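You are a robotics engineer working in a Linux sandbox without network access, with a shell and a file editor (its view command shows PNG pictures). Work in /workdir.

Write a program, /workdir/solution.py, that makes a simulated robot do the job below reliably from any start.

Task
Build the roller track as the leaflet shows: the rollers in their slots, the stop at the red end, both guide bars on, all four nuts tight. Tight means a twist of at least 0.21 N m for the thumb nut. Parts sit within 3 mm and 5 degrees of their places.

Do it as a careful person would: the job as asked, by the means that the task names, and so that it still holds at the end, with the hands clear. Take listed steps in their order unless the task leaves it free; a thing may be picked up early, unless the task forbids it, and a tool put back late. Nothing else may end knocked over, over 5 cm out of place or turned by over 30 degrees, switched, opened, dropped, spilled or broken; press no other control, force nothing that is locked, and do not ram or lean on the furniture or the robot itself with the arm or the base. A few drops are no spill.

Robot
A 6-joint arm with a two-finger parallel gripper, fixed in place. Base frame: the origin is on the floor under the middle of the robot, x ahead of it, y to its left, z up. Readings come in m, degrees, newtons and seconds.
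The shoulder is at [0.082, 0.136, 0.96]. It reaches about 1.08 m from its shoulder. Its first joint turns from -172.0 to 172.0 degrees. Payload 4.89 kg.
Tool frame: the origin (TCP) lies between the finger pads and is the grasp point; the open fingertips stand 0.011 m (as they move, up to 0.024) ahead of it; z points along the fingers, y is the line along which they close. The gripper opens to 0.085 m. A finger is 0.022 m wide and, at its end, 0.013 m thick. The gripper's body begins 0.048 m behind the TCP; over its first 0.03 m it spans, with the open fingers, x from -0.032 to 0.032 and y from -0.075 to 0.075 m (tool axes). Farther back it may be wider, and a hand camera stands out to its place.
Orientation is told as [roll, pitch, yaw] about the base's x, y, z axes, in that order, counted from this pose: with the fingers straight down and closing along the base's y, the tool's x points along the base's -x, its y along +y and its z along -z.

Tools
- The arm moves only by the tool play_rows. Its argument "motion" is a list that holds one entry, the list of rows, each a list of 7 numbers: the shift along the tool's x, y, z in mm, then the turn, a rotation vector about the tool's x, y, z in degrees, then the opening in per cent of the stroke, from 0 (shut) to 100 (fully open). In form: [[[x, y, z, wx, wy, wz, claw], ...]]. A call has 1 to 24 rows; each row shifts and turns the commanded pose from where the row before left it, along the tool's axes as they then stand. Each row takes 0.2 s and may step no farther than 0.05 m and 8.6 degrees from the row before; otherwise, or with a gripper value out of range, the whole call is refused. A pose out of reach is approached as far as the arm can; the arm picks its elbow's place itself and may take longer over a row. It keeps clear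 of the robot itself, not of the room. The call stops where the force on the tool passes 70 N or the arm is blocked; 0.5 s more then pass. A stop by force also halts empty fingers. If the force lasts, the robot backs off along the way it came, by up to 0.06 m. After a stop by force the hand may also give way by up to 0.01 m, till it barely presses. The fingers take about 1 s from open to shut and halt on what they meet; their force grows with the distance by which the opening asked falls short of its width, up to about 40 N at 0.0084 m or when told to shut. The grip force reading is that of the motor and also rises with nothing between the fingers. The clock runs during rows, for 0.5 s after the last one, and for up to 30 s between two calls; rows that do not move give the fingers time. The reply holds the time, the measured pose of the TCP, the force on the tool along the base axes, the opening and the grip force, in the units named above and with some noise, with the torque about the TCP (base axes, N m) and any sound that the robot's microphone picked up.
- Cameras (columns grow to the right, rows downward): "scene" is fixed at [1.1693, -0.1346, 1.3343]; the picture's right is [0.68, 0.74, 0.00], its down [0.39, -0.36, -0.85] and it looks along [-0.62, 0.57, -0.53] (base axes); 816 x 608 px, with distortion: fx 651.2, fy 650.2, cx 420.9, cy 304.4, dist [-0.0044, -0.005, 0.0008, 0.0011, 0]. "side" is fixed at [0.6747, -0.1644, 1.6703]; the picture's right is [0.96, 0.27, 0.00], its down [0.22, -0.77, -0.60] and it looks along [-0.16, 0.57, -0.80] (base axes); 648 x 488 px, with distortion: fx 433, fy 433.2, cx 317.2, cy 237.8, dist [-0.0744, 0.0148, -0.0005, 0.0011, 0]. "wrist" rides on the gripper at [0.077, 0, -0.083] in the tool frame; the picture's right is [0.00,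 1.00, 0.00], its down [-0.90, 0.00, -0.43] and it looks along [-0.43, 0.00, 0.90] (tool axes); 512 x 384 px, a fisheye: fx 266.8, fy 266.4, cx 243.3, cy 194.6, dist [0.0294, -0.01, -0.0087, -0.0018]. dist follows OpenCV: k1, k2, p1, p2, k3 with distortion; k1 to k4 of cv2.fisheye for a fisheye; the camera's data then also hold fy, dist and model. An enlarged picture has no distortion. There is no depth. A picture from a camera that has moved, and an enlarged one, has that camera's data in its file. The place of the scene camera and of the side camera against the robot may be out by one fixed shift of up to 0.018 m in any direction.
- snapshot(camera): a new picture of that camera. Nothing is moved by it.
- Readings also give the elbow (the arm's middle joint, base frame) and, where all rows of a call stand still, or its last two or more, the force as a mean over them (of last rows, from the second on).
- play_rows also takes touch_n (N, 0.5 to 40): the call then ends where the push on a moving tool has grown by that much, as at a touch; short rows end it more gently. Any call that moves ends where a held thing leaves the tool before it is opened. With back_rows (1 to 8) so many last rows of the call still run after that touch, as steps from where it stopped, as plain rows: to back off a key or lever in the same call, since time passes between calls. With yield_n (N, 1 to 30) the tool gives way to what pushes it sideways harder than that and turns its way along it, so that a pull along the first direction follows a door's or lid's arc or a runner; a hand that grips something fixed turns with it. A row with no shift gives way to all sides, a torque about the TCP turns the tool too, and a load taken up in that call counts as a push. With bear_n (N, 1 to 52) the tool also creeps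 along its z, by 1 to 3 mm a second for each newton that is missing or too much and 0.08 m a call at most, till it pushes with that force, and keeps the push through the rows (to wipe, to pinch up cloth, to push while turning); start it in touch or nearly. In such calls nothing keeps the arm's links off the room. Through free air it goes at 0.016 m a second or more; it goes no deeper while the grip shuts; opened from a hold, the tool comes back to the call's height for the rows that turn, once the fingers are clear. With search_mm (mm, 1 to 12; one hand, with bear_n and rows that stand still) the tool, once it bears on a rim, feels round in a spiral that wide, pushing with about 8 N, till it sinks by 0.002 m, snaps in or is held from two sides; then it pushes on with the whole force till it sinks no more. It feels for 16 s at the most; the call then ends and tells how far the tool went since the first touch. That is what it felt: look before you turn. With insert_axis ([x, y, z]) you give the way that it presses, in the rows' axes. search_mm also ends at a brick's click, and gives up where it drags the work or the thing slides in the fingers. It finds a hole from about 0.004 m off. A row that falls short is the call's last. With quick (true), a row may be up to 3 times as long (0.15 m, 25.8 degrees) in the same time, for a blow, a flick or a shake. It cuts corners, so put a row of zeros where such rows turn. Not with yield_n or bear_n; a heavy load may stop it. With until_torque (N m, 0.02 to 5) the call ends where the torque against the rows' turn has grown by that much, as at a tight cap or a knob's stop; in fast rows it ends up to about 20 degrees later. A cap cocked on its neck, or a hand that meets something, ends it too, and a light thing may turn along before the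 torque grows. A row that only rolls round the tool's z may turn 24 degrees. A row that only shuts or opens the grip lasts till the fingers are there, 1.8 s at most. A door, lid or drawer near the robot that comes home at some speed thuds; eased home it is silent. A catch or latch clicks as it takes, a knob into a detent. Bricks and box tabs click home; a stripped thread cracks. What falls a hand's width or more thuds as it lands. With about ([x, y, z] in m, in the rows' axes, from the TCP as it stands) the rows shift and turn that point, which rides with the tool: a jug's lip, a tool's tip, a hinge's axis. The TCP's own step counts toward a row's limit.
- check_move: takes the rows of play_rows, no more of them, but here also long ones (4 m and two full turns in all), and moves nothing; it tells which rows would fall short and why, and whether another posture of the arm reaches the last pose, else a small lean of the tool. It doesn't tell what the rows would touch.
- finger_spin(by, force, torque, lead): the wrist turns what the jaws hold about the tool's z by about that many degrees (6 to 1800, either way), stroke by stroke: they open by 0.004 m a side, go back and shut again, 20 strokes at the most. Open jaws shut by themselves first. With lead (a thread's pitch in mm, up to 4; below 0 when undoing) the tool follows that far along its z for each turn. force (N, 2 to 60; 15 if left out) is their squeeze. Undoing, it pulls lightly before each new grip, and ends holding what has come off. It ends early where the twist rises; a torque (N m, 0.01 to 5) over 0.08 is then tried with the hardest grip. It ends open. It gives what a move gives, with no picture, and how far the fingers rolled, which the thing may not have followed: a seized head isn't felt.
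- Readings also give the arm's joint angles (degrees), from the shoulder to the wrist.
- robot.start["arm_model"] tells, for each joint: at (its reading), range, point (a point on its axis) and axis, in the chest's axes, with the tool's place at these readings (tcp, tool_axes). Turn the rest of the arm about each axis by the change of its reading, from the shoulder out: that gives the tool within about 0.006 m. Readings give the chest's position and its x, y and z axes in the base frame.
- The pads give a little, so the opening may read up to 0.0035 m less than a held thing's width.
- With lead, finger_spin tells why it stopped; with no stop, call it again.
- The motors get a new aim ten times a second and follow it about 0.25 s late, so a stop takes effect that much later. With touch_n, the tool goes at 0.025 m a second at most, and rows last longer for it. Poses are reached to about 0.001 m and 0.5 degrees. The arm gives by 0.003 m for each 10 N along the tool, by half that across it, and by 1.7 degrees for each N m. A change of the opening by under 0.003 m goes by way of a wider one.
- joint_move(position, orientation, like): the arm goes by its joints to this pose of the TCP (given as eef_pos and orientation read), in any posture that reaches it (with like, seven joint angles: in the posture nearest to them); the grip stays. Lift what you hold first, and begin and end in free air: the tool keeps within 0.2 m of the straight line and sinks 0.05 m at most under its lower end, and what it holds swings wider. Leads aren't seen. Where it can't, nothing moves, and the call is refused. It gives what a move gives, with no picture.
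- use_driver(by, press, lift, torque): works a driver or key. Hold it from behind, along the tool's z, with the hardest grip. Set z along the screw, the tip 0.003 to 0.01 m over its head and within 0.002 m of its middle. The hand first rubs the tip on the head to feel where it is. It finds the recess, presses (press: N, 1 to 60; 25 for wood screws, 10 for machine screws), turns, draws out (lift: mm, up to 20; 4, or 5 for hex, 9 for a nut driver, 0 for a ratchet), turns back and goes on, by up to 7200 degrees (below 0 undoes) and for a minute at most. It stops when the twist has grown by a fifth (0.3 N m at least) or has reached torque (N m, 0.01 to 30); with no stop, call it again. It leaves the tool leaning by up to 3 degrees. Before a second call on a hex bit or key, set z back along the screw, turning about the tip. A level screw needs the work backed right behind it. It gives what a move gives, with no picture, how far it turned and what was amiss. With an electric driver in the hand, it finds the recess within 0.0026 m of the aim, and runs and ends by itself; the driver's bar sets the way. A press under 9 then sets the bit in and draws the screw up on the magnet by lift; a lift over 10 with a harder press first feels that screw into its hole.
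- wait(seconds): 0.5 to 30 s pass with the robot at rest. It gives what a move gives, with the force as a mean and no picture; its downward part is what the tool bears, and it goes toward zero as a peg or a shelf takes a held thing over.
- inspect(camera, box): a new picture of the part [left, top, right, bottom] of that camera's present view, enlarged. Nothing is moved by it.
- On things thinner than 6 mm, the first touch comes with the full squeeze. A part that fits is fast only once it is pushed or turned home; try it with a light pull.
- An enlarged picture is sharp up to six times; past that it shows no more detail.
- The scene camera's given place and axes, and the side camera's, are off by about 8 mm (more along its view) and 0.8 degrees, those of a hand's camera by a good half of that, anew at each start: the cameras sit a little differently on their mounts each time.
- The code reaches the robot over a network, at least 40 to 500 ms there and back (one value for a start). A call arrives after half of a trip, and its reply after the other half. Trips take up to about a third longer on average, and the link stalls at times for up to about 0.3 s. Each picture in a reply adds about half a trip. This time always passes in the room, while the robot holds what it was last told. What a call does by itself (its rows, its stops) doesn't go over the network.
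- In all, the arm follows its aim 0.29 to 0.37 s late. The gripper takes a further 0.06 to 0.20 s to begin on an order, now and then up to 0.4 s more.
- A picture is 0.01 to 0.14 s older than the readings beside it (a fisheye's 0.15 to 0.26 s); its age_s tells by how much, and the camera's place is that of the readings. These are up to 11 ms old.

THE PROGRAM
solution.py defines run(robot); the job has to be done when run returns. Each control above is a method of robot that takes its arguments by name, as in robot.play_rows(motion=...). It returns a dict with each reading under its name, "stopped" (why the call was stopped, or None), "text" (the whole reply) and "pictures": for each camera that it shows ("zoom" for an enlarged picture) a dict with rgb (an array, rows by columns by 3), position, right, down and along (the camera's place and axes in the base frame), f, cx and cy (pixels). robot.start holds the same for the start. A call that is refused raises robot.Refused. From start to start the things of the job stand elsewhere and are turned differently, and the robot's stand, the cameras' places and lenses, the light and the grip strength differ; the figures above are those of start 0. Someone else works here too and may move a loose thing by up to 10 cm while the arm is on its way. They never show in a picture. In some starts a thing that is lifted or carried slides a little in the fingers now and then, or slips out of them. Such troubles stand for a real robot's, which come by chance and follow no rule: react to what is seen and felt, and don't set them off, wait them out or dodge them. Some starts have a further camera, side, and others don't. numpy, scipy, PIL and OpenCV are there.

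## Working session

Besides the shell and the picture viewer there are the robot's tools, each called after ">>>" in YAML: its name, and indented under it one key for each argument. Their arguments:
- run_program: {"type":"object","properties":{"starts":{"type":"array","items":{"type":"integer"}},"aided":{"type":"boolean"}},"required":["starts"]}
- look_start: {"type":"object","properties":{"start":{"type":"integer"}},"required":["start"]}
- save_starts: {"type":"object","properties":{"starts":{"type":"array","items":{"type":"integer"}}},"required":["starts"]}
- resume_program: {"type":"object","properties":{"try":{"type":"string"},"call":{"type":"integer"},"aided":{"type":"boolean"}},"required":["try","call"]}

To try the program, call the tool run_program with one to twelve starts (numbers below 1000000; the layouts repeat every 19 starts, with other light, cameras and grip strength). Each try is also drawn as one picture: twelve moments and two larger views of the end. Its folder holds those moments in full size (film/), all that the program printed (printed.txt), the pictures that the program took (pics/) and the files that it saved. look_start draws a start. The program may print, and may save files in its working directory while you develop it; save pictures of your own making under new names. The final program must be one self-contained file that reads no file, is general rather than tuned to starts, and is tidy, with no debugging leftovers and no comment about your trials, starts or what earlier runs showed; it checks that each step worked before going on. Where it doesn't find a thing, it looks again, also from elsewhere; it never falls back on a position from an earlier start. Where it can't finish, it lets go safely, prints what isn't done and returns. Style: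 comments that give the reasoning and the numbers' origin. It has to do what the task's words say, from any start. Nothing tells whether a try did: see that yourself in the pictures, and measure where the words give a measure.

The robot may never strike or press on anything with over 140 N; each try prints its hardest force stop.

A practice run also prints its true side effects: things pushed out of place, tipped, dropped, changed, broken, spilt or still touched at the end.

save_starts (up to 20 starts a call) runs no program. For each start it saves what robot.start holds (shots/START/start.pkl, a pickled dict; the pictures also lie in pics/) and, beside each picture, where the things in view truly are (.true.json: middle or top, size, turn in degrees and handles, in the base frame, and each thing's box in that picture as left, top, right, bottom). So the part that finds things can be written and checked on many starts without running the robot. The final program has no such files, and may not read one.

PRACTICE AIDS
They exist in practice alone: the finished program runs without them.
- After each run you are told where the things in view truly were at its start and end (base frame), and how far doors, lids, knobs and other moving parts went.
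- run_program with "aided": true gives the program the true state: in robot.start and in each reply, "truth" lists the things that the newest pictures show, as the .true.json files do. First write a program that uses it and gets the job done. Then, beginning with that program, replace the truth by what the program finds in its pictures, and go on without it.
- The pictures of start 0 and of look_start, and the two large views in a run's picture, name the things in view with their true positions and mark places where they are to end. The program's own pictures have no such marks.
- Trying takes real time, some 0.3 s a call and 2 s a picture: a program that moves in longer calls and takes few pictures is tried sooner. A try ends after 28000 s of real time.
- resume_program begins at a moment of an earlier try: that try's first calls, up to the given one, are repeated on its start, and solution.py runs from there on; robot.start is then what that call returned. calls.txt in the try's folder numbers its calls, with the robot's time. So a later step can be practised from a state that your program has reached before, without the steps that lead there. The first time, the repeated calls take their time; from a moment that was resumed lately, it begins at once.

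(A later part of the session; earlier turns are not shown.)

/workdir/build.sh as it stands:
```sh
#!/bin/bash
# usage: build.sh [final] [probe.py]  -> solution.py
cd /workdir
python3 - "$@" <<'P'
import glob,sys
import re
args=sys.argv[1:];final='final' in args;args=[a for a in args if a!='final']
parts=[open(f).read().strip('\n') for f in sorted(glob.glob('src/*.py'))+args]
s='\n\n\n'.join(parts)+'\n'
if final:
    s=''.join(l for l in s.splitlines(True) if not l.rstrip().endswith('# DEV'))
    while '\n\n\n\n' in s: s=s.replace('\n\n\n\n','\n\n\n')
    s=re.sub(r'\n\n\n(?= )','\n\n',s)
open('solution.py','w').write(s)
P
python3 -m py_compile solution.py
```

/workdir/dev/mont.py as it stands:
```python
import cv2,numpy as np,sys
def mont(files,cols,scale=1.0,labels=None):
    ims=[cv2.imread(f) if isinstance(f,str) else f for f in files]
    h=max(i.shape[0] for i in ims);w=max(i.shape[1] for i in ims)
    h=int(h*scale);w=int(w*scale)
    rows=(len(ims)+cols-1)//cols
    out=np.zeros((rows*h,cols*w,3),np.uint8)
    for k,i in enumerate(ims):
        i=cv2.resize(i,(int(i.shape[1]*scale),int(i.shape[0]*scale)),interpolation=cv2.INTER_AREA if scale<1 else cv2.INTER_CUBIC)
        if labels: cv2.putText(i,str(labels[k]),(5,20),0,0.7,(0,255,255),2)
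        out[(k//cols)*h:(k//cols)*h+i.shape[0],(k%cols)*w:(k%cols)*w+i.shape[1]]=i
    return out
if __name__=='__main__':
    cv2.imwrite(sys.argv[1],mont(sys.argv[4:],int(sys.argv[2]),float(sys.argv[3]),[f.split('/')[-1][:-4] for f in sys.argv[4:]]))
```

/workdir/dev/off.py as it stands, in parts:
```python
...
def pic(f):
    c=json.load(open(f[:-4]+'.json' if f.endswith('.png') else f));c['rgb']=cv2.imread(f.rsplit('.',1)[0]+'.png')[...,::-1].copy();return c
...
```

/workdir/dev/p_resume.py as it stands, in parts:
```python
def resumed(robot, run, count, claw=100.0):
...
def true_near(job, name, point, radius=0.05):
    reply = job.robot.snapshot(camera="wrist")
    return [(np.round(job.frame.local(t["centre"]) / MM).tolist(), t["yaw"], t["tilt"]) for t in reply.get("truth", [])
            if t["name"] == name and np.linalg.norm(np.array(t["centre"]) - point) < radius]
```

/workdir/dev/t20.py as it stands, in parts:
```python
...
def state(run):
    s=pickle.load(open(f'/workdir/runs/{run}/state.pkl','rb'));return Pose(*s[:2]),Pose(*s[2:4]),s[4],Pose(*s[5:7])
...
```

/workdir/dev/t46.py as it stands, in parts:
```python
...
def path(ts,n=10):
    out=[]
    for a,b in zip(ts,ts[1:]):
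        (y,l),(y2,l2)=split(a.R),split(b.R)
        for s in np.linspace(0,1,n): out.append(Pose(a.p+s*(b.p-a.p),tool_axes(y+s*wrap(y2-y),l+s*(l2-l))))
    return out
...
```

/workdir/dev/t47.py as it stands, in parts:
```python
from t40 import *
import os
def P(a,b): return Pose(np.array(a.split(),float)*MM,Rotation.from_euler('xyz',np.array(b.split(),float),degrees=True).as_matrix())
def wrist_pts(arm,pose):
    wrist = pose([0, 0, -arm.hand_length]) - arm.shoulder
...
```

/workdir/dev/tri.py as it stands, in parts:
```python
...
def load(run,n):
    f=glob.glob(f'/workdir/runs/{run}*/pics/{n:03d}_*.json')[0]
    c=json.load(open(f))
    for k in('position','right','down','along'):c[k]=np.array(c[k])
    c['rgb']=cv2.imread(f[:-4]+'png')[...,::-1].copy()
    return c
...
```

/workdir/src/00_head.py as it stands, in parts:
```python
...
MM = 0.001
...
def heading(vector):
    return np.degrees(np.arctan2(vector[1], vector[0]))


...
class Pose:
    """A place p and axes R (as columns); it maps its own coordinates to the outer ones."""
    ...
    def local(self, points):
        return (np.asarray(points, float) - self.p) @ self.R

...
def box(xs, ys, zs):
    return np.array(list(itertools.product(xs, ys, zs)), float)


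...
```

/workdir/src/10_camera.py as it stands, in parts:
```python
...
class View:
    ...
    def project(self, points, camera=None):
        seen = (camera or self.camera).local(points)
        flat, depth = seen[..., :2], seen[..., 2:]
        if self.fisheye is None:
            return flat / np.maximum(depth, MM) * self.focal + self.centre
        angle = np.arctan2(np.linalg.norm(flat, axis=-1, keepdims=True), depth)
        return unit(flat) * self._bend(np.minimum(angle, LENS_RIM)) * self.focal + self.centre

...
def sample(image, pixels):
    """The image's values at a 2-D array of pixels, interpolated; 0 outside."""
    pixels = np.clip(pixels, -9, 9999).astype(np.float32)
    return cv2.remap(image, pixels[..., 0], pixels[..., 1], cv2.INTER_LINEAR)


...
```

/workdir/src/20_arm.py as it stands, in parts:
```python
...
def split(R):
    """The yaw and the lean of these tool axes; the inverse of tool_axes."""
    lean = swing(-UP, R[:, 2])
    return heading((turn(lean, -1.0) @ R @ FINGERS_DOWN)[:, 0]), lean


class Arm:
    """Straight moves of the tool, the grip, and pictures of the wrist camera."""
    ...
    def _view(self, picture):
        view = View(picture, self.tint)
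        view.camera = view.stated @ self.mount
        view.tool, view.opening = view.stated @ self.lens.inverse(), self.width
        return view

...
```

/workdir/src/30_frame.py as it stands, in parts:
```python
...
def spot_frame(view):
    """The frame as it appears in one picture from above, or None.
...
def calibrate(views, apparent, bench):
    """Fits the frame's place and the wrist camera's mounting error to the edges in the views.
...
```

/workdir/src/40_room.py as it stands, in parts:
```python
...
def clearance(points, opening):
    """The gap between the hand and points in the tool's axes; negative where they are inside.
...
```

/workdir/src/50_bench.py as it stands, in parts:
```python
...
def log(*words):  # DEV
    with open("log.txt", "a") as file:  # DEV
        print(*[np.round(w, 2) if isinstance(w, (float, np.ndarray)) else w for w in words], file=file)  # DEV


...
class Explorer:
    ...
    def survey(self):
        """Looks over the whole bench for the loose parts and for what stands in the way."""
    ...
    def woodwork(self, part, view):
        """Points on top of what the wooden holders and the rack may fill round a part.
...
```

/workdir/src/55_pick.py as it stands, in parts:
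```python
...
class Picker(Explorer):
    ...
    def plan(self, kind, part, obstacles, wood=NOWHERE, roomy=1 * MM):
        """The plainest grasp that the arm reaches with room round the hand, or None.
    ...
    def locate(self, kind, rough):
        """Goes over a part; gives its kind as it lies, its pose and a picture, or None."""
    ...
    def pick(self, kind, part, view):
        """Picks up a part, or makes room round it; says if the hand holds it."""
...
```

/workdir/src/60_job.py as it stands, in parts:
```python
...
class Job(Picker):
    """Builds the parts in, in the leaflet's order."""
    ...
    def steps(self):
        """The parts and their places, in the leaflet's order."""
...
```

>>> run_program:
  starts: [221,222,223,224,225,226,227,228,229,230]
  aided: false

```text
start 221: the program ran to its end; ended at 2321 s after 1038 calls; force stops 0; side effects: none; picture: runs/051_start221/film.png
truly, at the start (base frame, m): track roller middle [0.21, 0.781, 0.766], turned -60.0 degrees; track roller middle [0.238, 0.732, 0.766], turned -60.0 degrees; track roller middle [0.267, 0.684, 0.766], turned -60.0 degrees; track roller middle [0.295, 0.636, 0.766], turned -60.0 degrees; track roller middle [0.695, 0.251, 0.766], turned -45.0 degrees; track roller middle [0.735, 0.212, 0.766], turned -45.0 degrees; track roller middle [0.774, 0.172, 0.766], turned -45.0 degrees; track roller middle [0.814, 0.132, 0.766], turned -45.0 degrees; end stop middle [0.45, 0.882, 0.761], turned -85.0 degrees; guide bar middle [0.67, 0.585, 0.748], turned -45.0 degrees; guide bar middle [0.629, 0.548, 0.748], turned -48.0 degrees; thumb nut middle [0.831, 0.401, 0.749], turned -142.0 degrees; thumb nut middle [0.887, 0.285, 0.749], turned -135.0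 degrees; thumb nut middle [0.849, 0.338, 0.749], turned -14.0 degrees; thumb nut middle [0.94, 0.522, 0.749], turned -141.0 degrees; roller holder middle [0.755, 0.192, 0.755], turned -45.0 degrees
truly, at the end (base frame, m): track roller middle [0.399, 0.569, 0.776], turned -45.0 degrees; track roller middle [0.431, 0.538, 0.776], turned -45.0 degrees; track roller middle [0.463, 0.505, 0.776], turned -45.0 degrees; track roller middle [0.494, 0.474, 0.776], turned -45.0 degrees; track roller middle [0.527, 0.442, 0.776], turned -45.0 degrees; track roller middle [0.558, 0.41, 0.776], turned -45.0 degrees; track roller middle [0.591, 0.378, 0.776], turned -45.0 degrees; track roller middle [0.621, 0.346, 0.776], turned -45.0 degrees; end stop middle [0.654, 0.314, 0.793], turned 135.0 degrees; guide bar middle [0.462, 0.379, 0.793], turned -45.0 degrees; guide bar middle [0.591, 0.507, 0.793], turned -45.0 degrees; thumb nut middle [0.703, 0.395, 0.81], turned 163.0 degrees; thumb nut middle [0.351, 0.489, 0.81], turned 34.0 degrees; thumb nut middle [0.574, 0.266, 0.81], turned -129.0 degrees; thumb nut middle [0.48, 0.618, 0.81], turned 178.0 degrees; roller holder middle [0.755, 0.192, 0.755], turned -45.0 degrees
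Beginning again with the end stop: stopped in row 8: the held thing left the tool; the commanded pose is now the measured one
Beginning again with the thumb nut: stopped in row 9: the held thing left the tool; the commanded pose is now the measured one

start 222: the program ran to its end; ended at 1821 s after 912 calls; force stops 0; side effects: none; picture: runs/051_start222/film.png
truly, at the start (base frame, m): track roller middle [0.179, 0.799, 0.752], turned 110.0 degrees; track roller middle [0.239, 0.694, 0.766], turned -44.0 degrees; track roller middle [0.279, 0.655, 0.766], turned -44.0 degrees; track roller middle [0.319, 0.616, 0.766], turned -44.0 degrees; track roller middle [0.695, 0.285, 0.766], turned -44.0 degrees; track roller middle [0.736, 0.247, 0.766], turned -44.0 degrees; track roller middle [0.776, 0.208, 0.766], turned -44.0 degrees; track roller middle [0.817, 0.169, 0.766], turned -44.0 degrees; end stop middle [0.339, 0.937, 0.761], turned 76.0 degrees; guide bar middle [0.581, 0.734, 0.748], turned 129.0 degrees; guide bar middle [0.539, 0.666, 0.748], turned -49.0 degrees; thumb nut middle [0.747, 0.426, 0.749], turned -144.0 degrees; thumb nut middle [0.849, 0.332, 0.749], turned -117.0 degrees; thumb nut middle [0.808, 0.499, 0.749], turned -176.0 degrees; thumb nut middle [0.813, 0.418, 0.749], turned 53.0 degrees; roller holder middle [0.259, 0.674, 0.755], turned -44.0 degrees
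truly, at the end (base frame, m): track roller middle [0.363, 0.604, 0.776], turned 135.0 degrees; track roller middle [0.396, 0.574, 0.776], turned -45.0 degrees; track roller middle [0.427, 0.54, 0.776], turned -45.0 degrees; track roller middle [0.459, 0.509, 0.776], turned -45.0 degrees; track roller middle [0.491, 0.478, 0.776], turned -45.0 degrees; track roller middle [0.523, 0.445, 0.776], turned -45.0 degrees; track roller middle [0.554, 0.414, 0.776], turned -45.0 degrees; track roller middle [0.586, 0.382, 0.776], turned -45.0 degrees; end stop middle [0.618, 0.35, 0.793], turned 135.0 degrees; guide bar middle [0.427, 0.413, 0.793], turned 135.0 degrees; guide bar middle [0.555, 0.542, 0.793], turned -45.0 degrees; thumb nut middle [0.667, 0.43, 0.81], turned 154.0 degrees; thumb nut middle [0.316, 0.524, 0.81], turned -159.0 degrees; thumb nut middle [0.444, 0.653, 0.81], turned 144.0 degrees; thumb nut middle [0.538, 0.302, 0.81], turned -62.0 degrees; roller holder middle [0.756, 0.227, 0.755], turned -44.0 degrees
Beginning again with the roller: stopped in row 8: the held thing left the tool; the commanded pose is now the measured one

start 223: the program ran to its end; ended at 1786 s after 895 calls; force stops 0; side effects: none; picture: runs/051_start223/film.png
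truly, at the start (base frame, m): track roller middle [0.117, 0.664, 0.755], turned 99.0 degrees; track roller middle [0.218, 0.609, 0.766], turned -50.0 degrees; track roller middle [0.254, 0.566, 0.766], turned -50.0 degrees; track roller middle [0.29, 0.523, 0.766], turned -50.0 degrees; track roller middle [0.646, 0.189, 0.766], turned -54.0 degrees; track roller middle [0.679, 0.144, 0.766], turned -54.0 degrees; track roller middle [0.712, 0.099, 0.766], turned -54.0 degrees; track roller middle [0.828, 0.064, 0.752], turned -62.0 degrees; end stop middle [0.359, 0.867, 0.761], turned -171.0 degrees; guide bar middle [0.575, 0.553, 0.748], turned -48.0 degrees; guide bar middle [0.513, 0.52, 0.748], turned -48.0 degrees; thumb nut middle [0.747, 0.368, 0.749], turned -77.0 degrees; thumb nut middle [0.739, 0.299, 0.749], turned -162.0 degrees; thumb nut middle [0.831, 0.402, 0.749], turned 81.0 degrees; thumb nut middle [0.913, 0.336, 0.749], turned 51.0 degrees; roller holder middle [0.236, 0.587, 0.755], turned -50.0 degrees
truly, at the end (base frame, m): track roller middle [0.329, 0.498, 0.776], turned 135.0 degrees; track roller middle [0.361, 0.467, 0.776], turned -45.0 degrees; track roller middle [0.393, 0.435, 0.776], turned -45.0 degrees; track roller middle [0.425, 0.404, 0.776], turned -45.0 degrees; track roller middle [0.456, 0.37, 0.776], turned -45.0 degrees; track roller middle [0.488, 0.34, 0.776], turned -45.0 degrees; track roller middle [0.52, 0.307, 0.776], turned -45.0 degrees; track roller middle [0.551, 0.275, 0.776], turned -45.0 degrees; end stop middle [0.584, 0.245, 0.793], turned 135.0 degrees; guide bar middle [0.392, 0.307, 0.793], turned -45.0 degrees; guide bar middle [0.52, 0.436, 0.793], turned -45.0 degrees; thumb nut middle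 [0.503, 0.196, 0.81], turned 169.0 degrees; thumb nut middle [0.632, 0.324, 0.81], turned 160.0 degrees; thumb nut middle [0.409, 0.547, 0.81], turned 40.0 degrees; thumb nut middle [0.28, 0.418, 0.81], turned 10.0 degrees; roller holder middle [0.699, 0.12, 0.755], turned -55.0 degrees

start 224: the program ran to its end; ended at 1953 s after 956 calls; force stops 0; side effects: none; picture: runs/051_start224/film.png
truly, at the start (base frame, m): track roller middle [0.0, 0.641, 0.766], turned -34.0 degrees; track roller middle [0.046, 0.609, 0.766], turned -34.0 degrees; track roller middle [0.092, 0.578, 0.766], turned -34.0 degrees; track roller middle [0.138, 0.546, 0.766], turned -34.0 degrees; track roller middle [0.477, 0.209, 0.766], turned -48.0 degrees; track roller middle [0.515, 0.168, 0.766], turned -48.0 degrees; track roller middle [0.553, 0.127, 0.766], turned -48.0 degrees; track roller middle [0.591, 0.085, 0.766], turned -48.0 degrees; end stop middle [0.22, 0.825, 0.761], turned 75.0 degrees; guide bar middle [0.471, 0.577, 0.748], turned 132.0 degrees; guide bar middle [0.391, 0.53, 0.748], turned 123.0 degrees; thumb nut middle [0.589, 0.346, 0.749], turned -111.0 degrees; thumb nut middle [0.668, 0.384, 0.749], turned -146.0 degrees; thumb nut middle [0.737, 0.409, 0.749], turned 59.0 degrees; thumb nut middle [0.69, 0.179, 0.749], turned 132.0 degrees; roller holder middle [0.534, 0.147, 0.755], turned -48.0 degrees
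truly, at the end (base frame, m): track roller middle [0.187, 0.498, 0.776], turned -45.0 degrees; track roller middle [0.219, 0.466, 0.776], turned -45.0 degrees; track roller middle [0.25, 0.435, 0.776], turned -45.0 degrees; track roller middle [0.282, 0.403, 0.776], turned -45.0 degrees; track roller middle [0.315, 0.371, 0.776], turned -45.0 degrees; track roller middle [0.345, 0.339, 0.776], turned -45.0 degrees; track roller middle [0.378, 0.307, 0.776], turned -45.0 degrees; track roller middle [0.409, 0.275, 0.776], turned -45.0 degrees; end stop middle [0.442, 0.245, 0.793], turned 135.0 degrees; guide bar middle [0.249, 0.307, 0.793], turned 135.0 degrees; guide bar middle [0.379, 0.436, 0.793], turned 135.0 degrees; thumb nut middle [0.49, 0.324, 0.81], turned -166.0 degrees; thumb nut middle [0.268, 0.547, 0.81], turned 171.0 degrees; thumb nut middle [0.139, 0.418, 0.81], turned 10.0 degrees; thumb nut middle [0.362, 0.196, 0.81], turned -86.0 degrees; roller holder middle [0.534, 0.147, 0.755], turned -48.0 degrees
Beginning again with the roller: stopped in row 6: the held thing left the tool; the commanded pose is now the measured one
Beginning again with the guide bar: stopped in row 13: the held thing left the tool; the commanded pose is now the measured one
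Beginning again with the thumb nut: it has slid, and its ring does not tell which way

start 225: the program ran to its end; ended at 1720 s after 884 calls; force stops 0; side effects: none; picture: runs/051_start225/film.png
truly, at the start (base frame, m): track roller middle [0.088, 0.668, 0.752], turned 142.0 degrees; track roller middle [0.167, 0.592, 0.766], turned -43.0 degrees; track roller middle [0.207, 0.554, 0.766], turned -43.0 degrees; track roller middle [0.248, 0.515, 0.766], turned -43.0 degrees; track roller middle [0.575, 0.148, 0.766], turned -43.0 degrees; track roller middle [0.616, 0.109, 0.766], turned -43.0 degrees; track roller middle [0.657, 0.071, 0.766], turned -43.0 degrees; track roller middle [0.697, 0.032, 0.766], turned -43.0 degrees; end stop middle [0.338, 0.749, 0.761], turned 107.0 degrees; guide bar middle [0.541, 0.486, 0.748], turned -44.0 degrees; guide bar middle [0.507, 0.412, 0.748], turned -45.0 degrees; thumb nut middle [0.701, 0.289, 0.749], turned -127.0 degrees; thumb nut middle [0.794, 0.177, 0.749], turned -24.0 degrees; thumb nut middle [0.777, 0.242, 0.749], turned 102.0 degrees; thumb nut middle [0.783, 0.359, 0.749], turned 162.0 degrees; roller holder middle [0.187, 0.573, 0.755], turned -43.0 degrees
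truly, at the end (base frame, m): track roller middle [0.293, 0.463, 0.776], turned 135.0 degrees; track roller middle [0.325, 0.432, 0.776], turned -45.0 degrees; track roller middle [0.356, 0.4, 0.776], turned -45.0 degrees; track roller middle [0.389, 0.368, 0.776], turned -45.0 degrees; track roller middle [0.421, 0.337, 0.776], turned -45.0 degrees; track roller middle [0.451, 0.304, 0.776], turned -45.0 degrees; track roller middle [0.484, 0.273, 0.776], turned -45.0 degrees; track roller middle [0.516, 0.241, 0.776], turned -45.0 degrees; end stop middle [0.549, 0.209, 0.793], turned 135.0 degrees; guide bar middle [0.357, 0.272, 0.793], turned -45.0 degrees; guide bar middle [0.485, 0.401, 0.793], turned -45.0 degrees; thumb nut middle [0.596, 0.289, 0.81], turned -159.0 degrees; thumb nut middle [0.245, 0.383, 0.81], turned -59.0 degrees; thumb nut middle [0.468, 0.16, 0.81], turned -10.0 degrees; thumb nut middle [0.374, 0.512, 0.81], turned 130.0 degrees; roller holder middle [0.636, 0.09, 0.755], turned -43.0 degrees

start 226: the program ran to its end; ended at 1691 s after 870 calls; force stops 0; side effects: none; picture: runs/051_start226/film.png
truly, at the start (base frame, m): track roller middle [0.021, 0.757, 0.752], turned -46.0 degrees; track roller middle [0.09, 0.667, 0.766], turned -45.0 degrees; track roller middle [0.129, 0.627, 0.766], turned -45.0 degrees; track roller middle [0.188, 0.552, 0.752], turned 130.0 degrees; track roller middle [0.508, 0.204, 0.766], turned -38.0 degrees; track roller middle [0.552, 0.17, 0.766], turned -38.0 degrees; track roller middle [0.596, 0.135, 0.766], turned -38.0 degrees; track roller middle [0.711, 0.14, 0.752], turned 139.0 degrees; end stop middle [0.23, 0.827, 0.761], turned 83.0 degrees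; guide bar middle [0.554, 0.579, 0.748], turned -44.0 degrees; guide bar middle [0.445, 0.565, 0.748], turned -39.0 degrees; thumb nut middle [0.691, 0.353, 0.749], turned 112.0 degrees; thumb nut middle [0.704, 0.296, 0.749], turned 128.0 degrees; thumb nut middle [0.78, 0.475, 0.749], turned -35.0 degrees; thumb nut middle [0.825, 0.378, 0.749], turned 176.0 degrees; roller holder middle [0.109, 0.647, 0.755], turned -45.0 degrees
truly, at the end (base frame, m): track roller middle [0.222, 0.533, 0.776], turned -45.0 degrees; track roller middle [0.254, 0.502, 0.776], turned -45.0 degrees; track roller middle [0.286, 0.471, 0.776], turned -45.0 degrees; track roller middle [0.317, 0.438, 0.776], turned 135.0 degrees; track roller middle [0.349, 0.406, 0.776], turned -45.0 degrees; track roller middle [0.381, 0.374, 0.776], turned -45.0 degrees; track roller middle [0.413, 0.342, 0.776], turned -45.0 degrees; track roller middle [0.446, 0.311, 0.776], turned 135.0 degrees; end stop middle [0.476, 0.279, 0.793], turned 135.0 degrees; guide bar middle [0.285, 0.342, 0.793], turned -45.0 degrees; guide bar middle [0.414, 0.471, 0.793], turned -45.0 degrees; thumb nut middle [0.526, 0.36, 0.81], turned 78.0 degrees; thumb nut middle [0.397, 0.231, 0.81], turned 20.0 degrees; thumb nut middle [0.303, 0.582, 0.81], turned -74.0 degrees; thumb nut middle [0.174, 0.454, 0.81], turned 141.0 degrees; roller holder middle [0.574, 0.153, 0.755], turned -38.0 degrees

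start 227: the program ran to its end; ended at 1855 s after 937 calls; force stops 0; side effects: none; picture: runs/051_start227/film.png
truly, at the start (base frame, m): track roller middle [0.159, 0.752, 0.766], turned -52.0 degrees; track roller middle [0.193, 0.708, 0.766], turned -52.0 degrees; track roller middle [0.228, 0.663, 0.766], turned -52.0 degrees; track roller middle [0.262, 0.619, 0.766], turned -52.0 degrees; track roller middle [0.616, 0.244, 0.766], turned -33.0 degrees; track roller middle [0.663, 0.214, 0.766], turned -33.0 degrees; track roller middle [0.71, 0.184, 0.766], turned -33.0 degrees; track roller middle [0.875, 0.161, 0.752], turned 133.0 degrees; end stop middle [0.401, 0.816, 0.761], turned 107.0 degrees; guide bar middle [0.634, 0.59, 0.748], turned -47.0 degrees; guide bar middle [0.539, 0.566, 0.748], turned -42.0 degrees; thumb nut middle [0.729, 0.419, 0.749], turned 138.0 degrees; thumb nut middle [0.816, 0.335, 0.749], turned -113.0 degrees; thumb nut middle [0.842, 0.425, 0.749], turned -9.0 degrees; thumb nut middle [0.905, 0.478, 0.749], turned 34.0 degrees; roller holder middle [0.687, 0.199, 0.755], turned -33.0 degrees
truly, at the end (base frame, m): track roller middle [0.33, 0.569, 0.776], turned -45.0 degrees; track roller middle [0.361, 0.538, 0.776], turned -45.0 degrees; track roller middle [0.393, 0.506, 0.776], turned -45.0 degrees; track roller middle [0.425, 0.474, 0.776], turned -45.0 degrees; track roller middle [0.456, 0.442, 0.776], turned -45.0 degrees; track roller middle [0.488, 0.411, 0.776], turned -45.0 degrees; track roller middle [0.52, 0.379, 0.776], turned -45.0 degrees; track roller middle [0.552, 0.346, 0.776], turned 135.0 degrees; end stop middle [0.584, 0.316, 0.793], turned 135.0 degrees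; guide bar middle [0.392, 0.379, 0.793], turned -45.0 degrees; guide bar middle [0.521, 0.506, 0.793], turned -45.0 degrees; thumb nut middle [0.632, 0.395, 0.81], turned 89.0 degrees; thumb nut middle [0.503, 0.266, 0.81], turned 138.0 degrees; thumb nut middle [0.409, 0.618, 0.81], turned -40.0 degrees; thumb nut middle [0.28, 0.489, 0.81], turned 8.0 degrees; roller holder middle [0.687, 0.199, 0.755], turned -33.0 degrees
Beginning again with the roller: stopped in row 6: the held thing left the tool; the commanded pose is now the measured one

start 228: the program ran to its end; ended at 1801 s after 846 calls; force stops 0; side effects: none; picture: runs/051_start228/film.png
truly, at the start (base frame, m): track roller middle [0.156, 0.828, 0.756], turned -33.0 degrees; track roller middle [0.198, 0.745, 0.766], turned -58.0 degrees; track roller middle [0.227, 0.697, 0.766], turned -58.0 degrees; track roller middle [0.257, 0.649, 0.766], turned -58.0 degrees; track roller middle [0.62, 0.251, 0.766], turned -44.0 degrees; track roller middle [0.661, 0.213, 0.766], turned -44.0 degrees; track roller middle [0.701, 0.174, 0.766], turned -44.0 degrees; track roller middle [0.851, 0.16, 0.752], turned -45.0 degrees; end stop middle [0.392, 0.952, 0.761], turned -160.0 degrees; guide bar middle [0.56, 0.616, 0.748], turned -46.0 degrees; guide bar middle [0.576, 0.534, 0.748], turned -46.0 degrees; thumb nut middle [0.789, 0.366, 0.749], turned -119.0 degrees; thumb nut middle [0.805, 0.295, 0.749], turned -49.0 degrees; thumb nut middle [0.785, 0.46, 0.749], turned 136.0 degrees; thumb nut middle [0.94, 0.514, 0.749], turned -5.0 degrees
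truly, at the end (base frame, m): track roller middle [0.328, 0.569, 0.776], turned -45.0 degrees; track roller middle [0.36, 0.537, 0.776], turned -45.0 degrees; track roller middle [0.391, 0.505, 0.776], turned -45.0 degrees; track roller middle [0.423, 0.473, 0.776], turned -45.0 degrees; track roller middle [0.455, 0.441, 0.776], turned -45.0 degrees; track roller middle [0.487, 0.409, 0.776], turned -45.0 degrees; track roller middle [0.519, 0.377, 0.776], turned -45.0 degrees; track roller middle [0.552, 0.347, 0.776], turned -45.0 degrees; end stop middle [0.582, 0.314, 0.793], turned 135.0 degrees; guide bar middle [0.391, 0.378, 0.793], turned -45.0 degrees; guide bar middle [0.52, 0.506, 0.793], turned -45.0 degrees; thumb nut middle [0.632, 0.395, 0.81], turned -158.0 degrees; thumb nut middle [0.503, 0.266, 0.81], turned -163.0 degrees; thumb nut middle [0.409, 0.618, 0.81], turned 96.0 degrees; thumb nut middle [0.28, 0.489, 0.81], turned -60.0 degrees; roller holder middle [0.681, 0.193, 0.755], turned -44.0 degrees

start 229: the program ran to its end; ended at 2937 s after 971 calls; force stops 0; side effects: none; picture: runs/051_start229/film.png
truly, at the start (base frame, m): track roller middle [0.179, 0.706, 0.756], turned -81.0 degrees; track roller middle [0.289, 0.677, 0.766], turned -42.0 degrees; track roller middle [0.33, 0.64, 0.766], turned -42.0 degrees; track roller middle [0.372, 0.602, 0.766], turned -42.0 degrees; track roller middle [0.711, 0.271, 0.766], turned -46.0 degrees; track roller middle [0.75, 0.231, 0.766], turned -46.0 degrees; track roller middle [0.79, 0.191, 0.766], turned -46.0 degrees; track roller middle [0.926, 0.143, 0.752], turned 123.0 degrees; end stop middle [0.475, 0.886, 0.761], turned 64.0 degrees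; guide bar middle [0.706, 0.561, 0.748], turned -44.0 degrees; guide bar middle [0.643, 0.566, 0.748], turned -45.0 degrees; thumb nut middle [0.844, 0.369, 0.749], turned 45.0 degrees; thumb nut middle [0.878, 0.311, 0.749], turned -122.0 degrees; thumb nut middle [1.003, 0.482, 0.749], turned -88.0 degrees; thumb nut middle [0.955, 0.451, 0.749], turned 131.0 degrees; roller holder middle [0.31, 0.659, 0.755], turned -42.0 degrees
truly, at the end (base frame, m): track roller middle [0.4, 0.569, 0.776], turned -45.0 degrees; track roller middle [0.431, 0.537, 0.776], turned -45.0 degrees; track roller middle [0.462, 0.505, 0.776], turned -45.0 degrees; track roller middle [0.494, 0.473, 0.776], turned -45.0 degrees; track roller middle [0.526, 0.442, 0.776], turned -45.0 degrees; track roller middle [0.558, 0.409, 0.776], turned -45.0 degrees; track roller middle [0.59, 0.378, 0.776], turned -45.0 degrees; track roller middle [0.936, 0.129, 0.753], turned -47.0 degrees; end stop middle [0.475, 0.886, 0.761], turned 64.0 degrees; guide bar middle [0.706, 0.561, 0.748], turned -44.0 degrees; guide bar middle [0.643, 0.566, 0.748], turned -45.0 degrees; thumb nut middle [0.844, 0.369, 0.749], turned 45.0 degrees; thumb nut middle [0.878, 0.311, 0.749], turned -122.0 degrees; thumb nut middle [1.003, 0.482, 0.749], turned -88.0 degrees; thumb nut middle [0.955, 0.451, 0.749], turned 131.0 degrees; roller holder middle [0.77, 0.211, 0.755], turned -46.0 degrees
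Beginning again with the roller: stopped in row 9: the held thing left the tool; the commanded pose is now the measured one
Not finished: no loose roller was found that could be picked up. Still to be built in: roller, end stop, guide bar, guide bar, thumb nut, thumb nut, thumb nut, thumb nut.

start 230: the program ran to its end; ended at 1887 s after 971 calls; force stops 0; side effects: none; picture: runs/051_start230/film.png
truly, at the start (base frame, m): track roller middle [0.118, 0.794, 0.752], turned 144.0 degrees; track roller middle [0.186, 0.702, 0.766], turned -49.0 degrees; track roller middle [0.223, 0.66, 0.766], turned -49.0 degrees; track roller middle [0.281, 0.577, 0.752], turned -40.0 degrees; track roller middle [0.681, 0.241, 0.766], turned -43.0 degrees; track roller middle [0.722, 0.203, 0.766], turned -43.0 degrees; track roller middle [0.763, 0.165, 0.766], turned -43.0 degrees; track roller middle [0.804, 0.127, 0.766], turned -43.0 degrees; end stop middle [0.446, 0.847, 0.761], turned -16.0 degrees; guide bar middle [0.598, 0.61, 0.748], turned 139.0 degrees; guide bar middle [0.532, 0.552, 0.748], turned -50.0 degrees; thumb nut middle [0.709, 0.372, 0.749], turned -108.0 degrees; thumb nut middle [0.848, 0.347, 0.749], turned -178.0 degrees; thumb nut middle [0.78, 0.428, 0.749], turned -30.0 degrees; thumb nut middle [0.907, 0.226, 0.749], turned -130.0 degrees
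truly, at the end (base frame, m): track roller middle [0.328, 0.569, 0.776], turned 135.0 degrees; track roller middle [0.36, 0.536, 0.776], turned -45.0 degrees; track roller middle [0.392, 0.505, 0.776], turned -45.0 degrees; track roller middle [0.423, 0.473, 0.776], turned -45.0 degrees; track roller middle [0.455, 0.441, 0.776], turned -45.0 degrees; track roller middle [0.488, 0.409, 0.776], turned -45.0 degrees; track roller middle [0.519, 0.378, 0.776], turned -45.0 degrees; track roller middle [0.551, 0.346, 0.776], turned -45.0 degrees; end stop middle [0.583, 0.315, 0.793], turned -45.0 degrees; guide bar middle [0.392, 0.377, 0.793], turned 135.0 degrees; guide bar middle [0.52, 0.507, 0.793], turned -45.0 degrees; thumb nut middle [0.632, 0.395, 0.81], turned -157.0 degrees; thumb nut middle [0.409, 0.618, 0.81], turned 146.0 degrees; thumb nut middle [0.503, 0.266, 0.81], turned -139.0 degrees; thumb nut middle [0.28, 0.489, 0.81], turned -164.0 degrees; roller holder middle [0.743, 0.184, 0.755], turned -43.0 degrees
Beginning again with the roller: stopped in row 7: the held thing left the tool; the commanded pose is now the measured one
Beginning again with the roller: stopped in row 1: the held thing left the tool; the commanded pose is now the measured one
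Beginning again with the end stop: stopped in row 6: the held thing left the tool; the commanded pose is now the measured one
```

View /workdir/runs/051_start229/film.png

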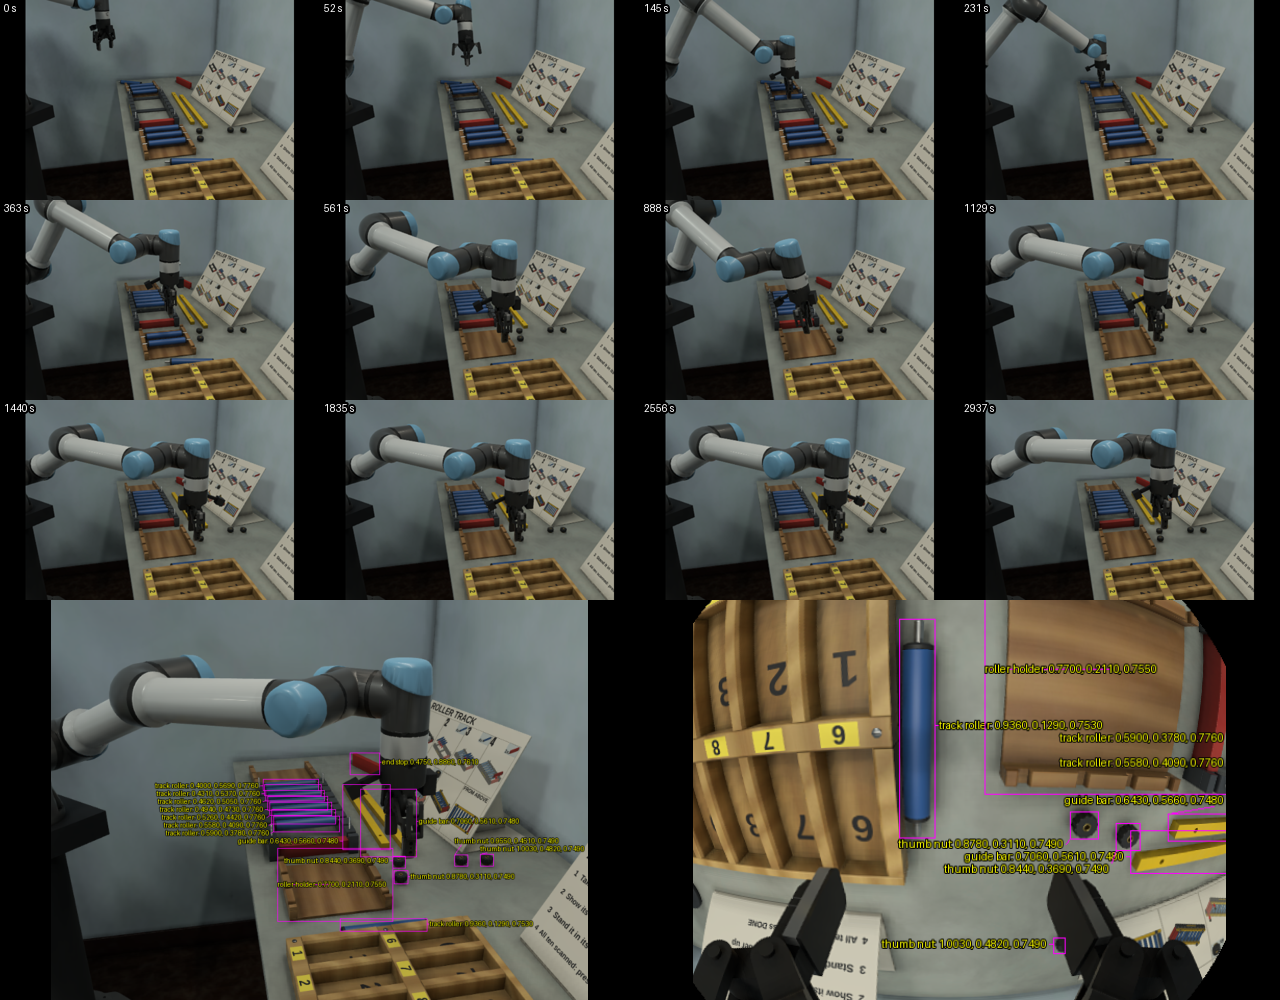

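```bash
cd /workdir; head -3 runs/051_start229/calls.txt | cut -c1-200; grep -n -i "left the tool" runs/051_start229/calls.txt | cut -c1-200; awk 'NR>=262 && NR<=345' runs/051_start229/calls.txt | cut -c1-110; ls runs/051_start229/pics | wc -l
```

```text
1 1.4 s play_rows
2 4.9 s play_rows
3 5.1 s snapshot
262 470.4 s play_rows
263 470.6 s snapshot
264 475.0 s play_rows
265 477.3 s play_rows
266 477.5 s inspect
267 479.8 s play_rows
268 481.2 s play_rows
269 484.5 s play_rows
270 486.0 s play_rows
271 487.4 s play_rows
272 489.5 s play_rows
273 491.0 s play_rows
274 493.0 s play_rows
275 495.5 s play_rows
276 497.0 s play_rows
277 498.6 s play_rows
278 500.1 s play_rows
279 502.6 s play_rows
280 505.6 s play_rows
281 505.8 s snapshot
282 509.0 s play_rows
283 509.2 s snapshot
284 512.8 s play_rows
285 513.0 s snapshot
286 516.8 s play_rows
287 517.0 s snapshot
288 520.5 s play_rows
289 520.7 s snapshot
290 524.5 s play_rows
291 524.7 s snapshot
292 532.2 s play_rows
293 534.1 s play_rows
294 534.2 s snapshot
295 536.1 s play_rows
296 536.3 s snapshot
297 540.8 s play_rows
298 543.1 s play_rows
299 543.3 s inspect
300 545.8 s play_rows
301 547.4 s play_rows
302 548.8 s play_rows
303 550.3 s play_rows
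304 551.8 s play_rows
305 553.5 s play_rows
306 554.9 s play_rows
307 556.6 s play_rows
308 559.0 s play_rows
309 560.8 s play_rows
310 561.0 s snapshot
311 562.9 s play_rows
312 563.1 s snapshot
313 567.8 s play_rows
314 570.1 s play_rows
315 570.3 s inspect
316 572.7 s play_rows
317 574.2 s play_rows
318 575.7 s play_rows
319 577.4 s play_rows
320 578.9 s play_rows
321 580.5 s play_rows
322 583.0 s play_rows
323 584.8 s play_rows
324 585.0 s snapshot
325 586.8 s play_rows
326 587.0 s snapshot
327 591.3 s play_rows
328 593.6 s play_rows
329 593.8 s inspect
330 596.1 s play_rows
331 597.6 s play_rows
332 599.0 s play_rows
333 600.5 s play_rows
334 602.2 s play_rows
335 603.7 s play_rows
336 605.3 s play_rows
337 611.5 s play_rows
338 614.0 s play_rows
339 615.8 s play_rows
340 616.0 s snapshot
341 617.9 s play_rows
342 618.1 s snapshot
343 621.8 s play_rows
344 624.1 s play_rows
345 624.3 s inspect
552
```

```bash
cd /workdir && cat dev/p_resume.py; cat dev/off.py | head -40; ls runs/051_start229/pics | head -40 | tr '\n' ' '; awk 'NR>=345 && NR<=520' runs/051_start229/calls.txt | awk '{printf "%s", substr($4,1,1)}'; echo; awk 'NR>=1 && NR<=50' runs/051_start229/calls.txt | awk '{printf "%s:%s ", $1, substr($4,1,1)}'
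```

```text
def resumed(robot, run, count, claw=100.0):
    import pickle
    s = pickle.load(open(f"/workdir/runs/{run}/state.pkl", "rb"))
    first = pickle.load(open(f"/workdir/shots/{int(run.split('start')[1]) % 19}/start.pkl", "rb"))
    class Wrapped:
        start = first
        def __getattr__(self, name): return getattr(robot, name)
    job = Job(Wrapped())
    arm = job.arm
    arm._note(robot.start); arm.claw = claw
    job.frame, arm.mount, arm.tint, arm.lens = Pose(*s[:2]), Pose(*s[2:4]), s[4], Pose(*s[5:7])
    arm.rim = View(robot.snapshot(camera="wrist")["pictures"]["wrist"])
    job.bench_end = -0.54
    places = job.steps()
    job.built = places[:count]
    job.places = places
    pickle.dump(s, open("state.pkl", "wb"))
    return job


def true_near(job, name, point, radius=0.05):
    reply = job.robot.snapshot(camera="wrist")
    return [(np.round(job.frame.local(t["centre"]) / MM).tolist(), t["yaw"], t["tilt"]) for t in reply.get("truth", [])
            if t["name"] == name and np.linalg.norm(np.array(t["centre"]) - point) < radius]
import sys,glob,json,importlib
sys.path.insert(0,'/workdir');sys.path.insert(0,'/workdir/dev')
import solution as S
from solution import *
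from mont import mont
np.set_printoptions(precision=4,suppress=True,linewidth=160)
def pic(f):
    c=json.load(open(f[:-4]+'.json' if f.endswith('.png') else f));c['rgb']=cv2.imread(f.rsplit('.',1)[0]+'.png')[...,::-1].copy();return c
def views(d,pat='*'):
    out=[]
    for f in sorted(glob.glob(glob.glob('/workdir/runs/'+d)[0]+'/pics/'+pat+'.json')):
        v=View(pic(f));v.name=f.split('/')[-1][:-5];out.append(v)
    return out
000_scene.json 000_scene.png 000_side.json 000_side.png 000_wrist.json 000_wrist.png 003_wrist.json 003_wrist.png 007_wrist.json 007_wrist.png 010_zoom.json 010_zoom.png 014_zoom.json 014_zoom.png 017_zoom.json 017_zoom.png 021_zoom.json 021_zoom.png 025_zoom.json 025_zoom.png 028_zoom.json 028_zoom.png 032_zoom.json 032_zoom.png 036_zoom.json 036_zoom.png 039_zoom.json 039_zoom.png 050_wrist.json 050_wrist.png 053_wrist.json 053_wrist.png 055_wrist.json 055_wrist.png 058_wrist.json 058_wrist.png 060_wrist.json 060_wrist.png 063_wrist.json 063_wrist.png ipppppppspsppipppppppspsppippppppspsppspsppspspspspspsppspsppippppppppspsppippppppppppspsppipppppppppppspsppippppppspsppipppppppspsppippppppppppspsppspsppsppsppsppsppsppsppspps
1:p 2:p 3:s 4:p 5:s 6:p 7:w 8:i 9:p 10:w 11:i 12:p 13:w 14:i 15:p 16:w 17:i 18:p 19:w 20:i 21:p 22:w 23:i 24:p 25:w 26:i 27:p 28:w 29:i 30:p 31:w 32:i 33:p 34:p 35:p 36:p 37:p 38:p 39:p 40:s 41:p 42:s 43:p 44:s 45:p 46:s 47:p 48:s 49:p 50:s 
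```

>>> save_starts:
  starts: [229]

```text
shots/229: start.pkl, pics/000_scene.true.json, pics/000_wrist.true.json, pics/000_side.true.json
```

```bash
cd /workdir && cat > dev/mkstate.py <<'P'
# rebuilds state.pkl of a final-build run from its pictures: mkstate.py 051_start229 (needs shots/229)
import sys,pickle
sys.path.insert(0,'/workdir/dev')
from off import *
run=sys.argv[1];n=int(run.split('start')[1])
class R: start=pickle.load(open(f'/workdir/shots/{n}/start.pkl','rb'))
arm=Arm(R);arm.width=0.0852
fs=sorted(glob.glob(f'/workdir/runs/{run}/pics/*.json'))
zs=[f for f in fs if 'zoom' in f][:9];w=[f for f in fs if 'wrist' in f and f<zs[0]][-1]
view=arm._view(pic(w));frame=spot_frame(view)
bays=frame(box((-0.11,-0.06,0.06,0.11),(-0.04,0.04),(0,)))
tint=np.median(sample(view.rgb,view.project(bays)[None])[0],axis=0);arm.tint=tint/tint[1]
frame,mount,a=calibrate([arm._view(pic(z)) for z in zs],frame,0.74)
print(frame.p,heading(frame.R[:,0]),mount.p,a)
pickle.dump((frame.p,frame.R,mount.p,mount.R,arm.tint,arm.lens.p,arm.lens.R),open(f'/workdir/runs/{run}/state.pkl','wb'))
P
sleep 20; ls shots/229; ./build.sh && python3 dev/mkstate.py 051_start229
```

```text
pics
start.pkl
[0.5267 0.4417 0.74  ] -44.9764553877845 [-0.0001 -0.005   0.0129] 0.7182175622542595
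```

```bash
cd /workdir && python3 - <<'P'
s=open('dev/p_resume.py').read()
s=s.replace('''    first = pickle.load(open(f"/workdir/shots/{int(run.split('start')[1]) % 19}/start.pkl", "rb"))''','''    import os
    n = int(run.split('start')[1])
    first = pickle.load(open(f"/workdir/shots/{n if os.path.exists(f'/workdir/shots/{n}') else n % 19}/start.pkl", "rb"))''')
open('dev/p_resume.py','w').write(s)
P
cat > dev/p_rack.py <<'P'
def run(robot):
    job = resumed(robot, "051_start229", 7)
    job.survey()
    kind, place = job.places[7]
    rough = job.loose[kind][0]
    for _ in range(6):
        located = job.locate(kind, rough)
        log("TRUE", true_near(job, "track roller", rough.p, 0.1))
        if located is None:
            break
        lying, rough, view = located
        obstacles, wood = job.obstacles(kind, rough, view), job.woodwork(rough, view)
        g = job.plan(kind, rough, obstacles, wood)
        log("PLAN", g and (clearance(g.tool.local(obstacles), g.opening) / MM, clearance(g.tool.local(wood), g.opening) / MM), len(wood))
        import pickle
        pickle.dump((rough.p, rough.R, obstacles, wood), open(f"case{_}.pkl", "wb"))
        if job.pick(lying, rough, view):
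            break
P
./build.sh dev/p_resume.py dev/p_rack.py
```

```text
(no output)
```

>>> resume_program:
  try: "051_start229"
  call: 279
  aided: true

```text
start 229: the program ran to its end; ended at 556 s after 33 calls; force stops 0; side effects: roller is still touched; picture: runs/053_start229/film.png
truly, at the start (base frame, m): track roller middle [0.179, 0.706, 0.756], turned -81.0 degrees; track roller middle [0.289, 0.677, 0.766], turned -42.0 degrees; track roller middle [0.33, 0.64, 0.766], turned -42.0 degrees; track roller middle [0.372, 0.602, 0.766], turned -42.0 degrees; track roller middle [0.711, 0.271, 0.766], turned -46.0 degrees; track roller middle [0.75, 0.231, 0.766], turned -46.0 degrees; track roller middle [0.79, 0.191, 0.766], turned -46.0 degrees; track roller middle [0.926, 0.143, 0.752], turned 123.0 degrees; end stop middle [0.475, 0.886, 0.761], turned 64.0 degrees; guide bar middle [0.706, 0.561, 0.748], turned -44.0 degrees; guide bar middle [0.643, 0.566, 0.748], turned -45.0 degrees; thumb nut middle [0.844, 0.369, 0.749], turned 45.0 degrees; thumb nut middle [0.878, 0.311, 0.749], turned -122.0 degrees; thumb nut middle [1.003, 0.482, 0.749], turned -88.0 degrees; thumb nut middle [0.955, 0.451, 0.749], turned 131.0 degrees; roller holder middle [0.31, 0.659, 0.755], turned -42.0 degrees
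truly, at the end (base frame, m): track roller middle [0.4, 0.569, 0.776], turned -45.0 degrees; track roller middle [0.431, 0.537, 0.776], turned -45.0 degrees; track roller middle [0.462, 0.505, 0.776], turned -45.0 degrees; track roller middle [0.495, 0.473, 0.776], turned -45.0 degrees; track roller middle [0.527, 0.442, 0.776], turned -45.0 degrees; track roller middle [0.558, 0.409, 0.776], turned -45.0 degrees; track roller middle [0.59, 0.378, 0.776], turned -45.0 degrees; track roller middle [0.796, 0.204, 0.826], turned -33.0 degrees; end stop middle [0.475, 0.886, 0.761], turned 64.0 degrees; guide bar middle [0.706, 0.561, 0.748], turned -44.0 degrees; guide bar middle [0.643, 0.566, 0.748], turned -45.0 degrees; thumb nut middle [0.844, 0.369, 0.749], turned 45.0 degrees; thumb nut middle [0.878, 0.311, 0.749], turned -122.0 degrees; thumb nut middle [1.003, 0.482, 0.749], turned -88.0 degrees; thumb nut middle [0.955, 0.451, 0.749], turned 131.0 degrees; roller holder middle [0.77, 0.211, 0.755], turned -46.0 degrees
```

```bash
cd /workdir && ./build.sh && ls runs/051_start229/pics/*.png | sed 's/.*\///' | awk -F_ '$1>=300' | head -60 | tr '\n' ' '; cat > dev/t50.py <<'P'
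import sys,pickle
sys.path.insert(0,'/workdir/dev')
from off import *
def offline(run,count):
    n=int(run.split('start')[1])
    class R: start=pickle.load(open(f'/workdir/shots/{n}/start.pkl','rb'))
    s=pickle.load(open(f'/workdir/runs/{run}/state.pkl','rb'))
    job=Job(R);arm=job.arm
    job.frame,arm.mount,arm.tint,arm.lens=Pose(*s[:2]),Pose(*s[2:4]),s[4],Pose(*s[5:7])
    job.bench_end=-0.54;job.places=job.steps();job.built=job.places[:count]
    def V(name,width=0.06):
        arm.width=width;v=arm._view(pic(glob.glob(f'/workdir/runs/{run}/pics/{name}_*.json')[0]));arm.pose=v.tool;return v
    return job,V
P
```

```text
1000_wrist.png 1003_wrist.png 1005_wrist.png 1008_wrist.png 1010_wrist.png 1013_wrist.png 1015_wrist.png 1019_wrist.png 1021_wrist.png 1024_wrist.png 1026_wrist.png 1030_wrist.png 1033_wrist.png 1037_wrist.png 1040_wrist.png 301_wrist.png 303_wrist.png 307_zoom.png 323_wrist.png 325_wrist.png 327_wrist.png 329_wrist.png 331_wrist.png 333_wrist.png 337_wrist.png 339_wrist.png 342_zoom.png 354_wrist.png 356_wrist.png 359_zoom.png 368_wrist.png 370_wrist.png 374_zoom.png 385_wrist.png 387_wrist.png 391_zoom.png 399_wrist.png 401_wrist.png 404_zoom.png 413_wrist.png 415_wrist.png 418_zoom.png 425_wrist.png 427_wrist.png 431_wrist.png 433_wrist.png 436_wrist.png 438_wrist.png 440_wrist.png 442_wrist.png 445_wrist.png 447_wrist.png 450_wrist.png 452_wrist.png 455_zoom.png 464_wrist.png 466_wrist.png 470_zoom.png 481_wrist.png 483_wrist.png 
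```

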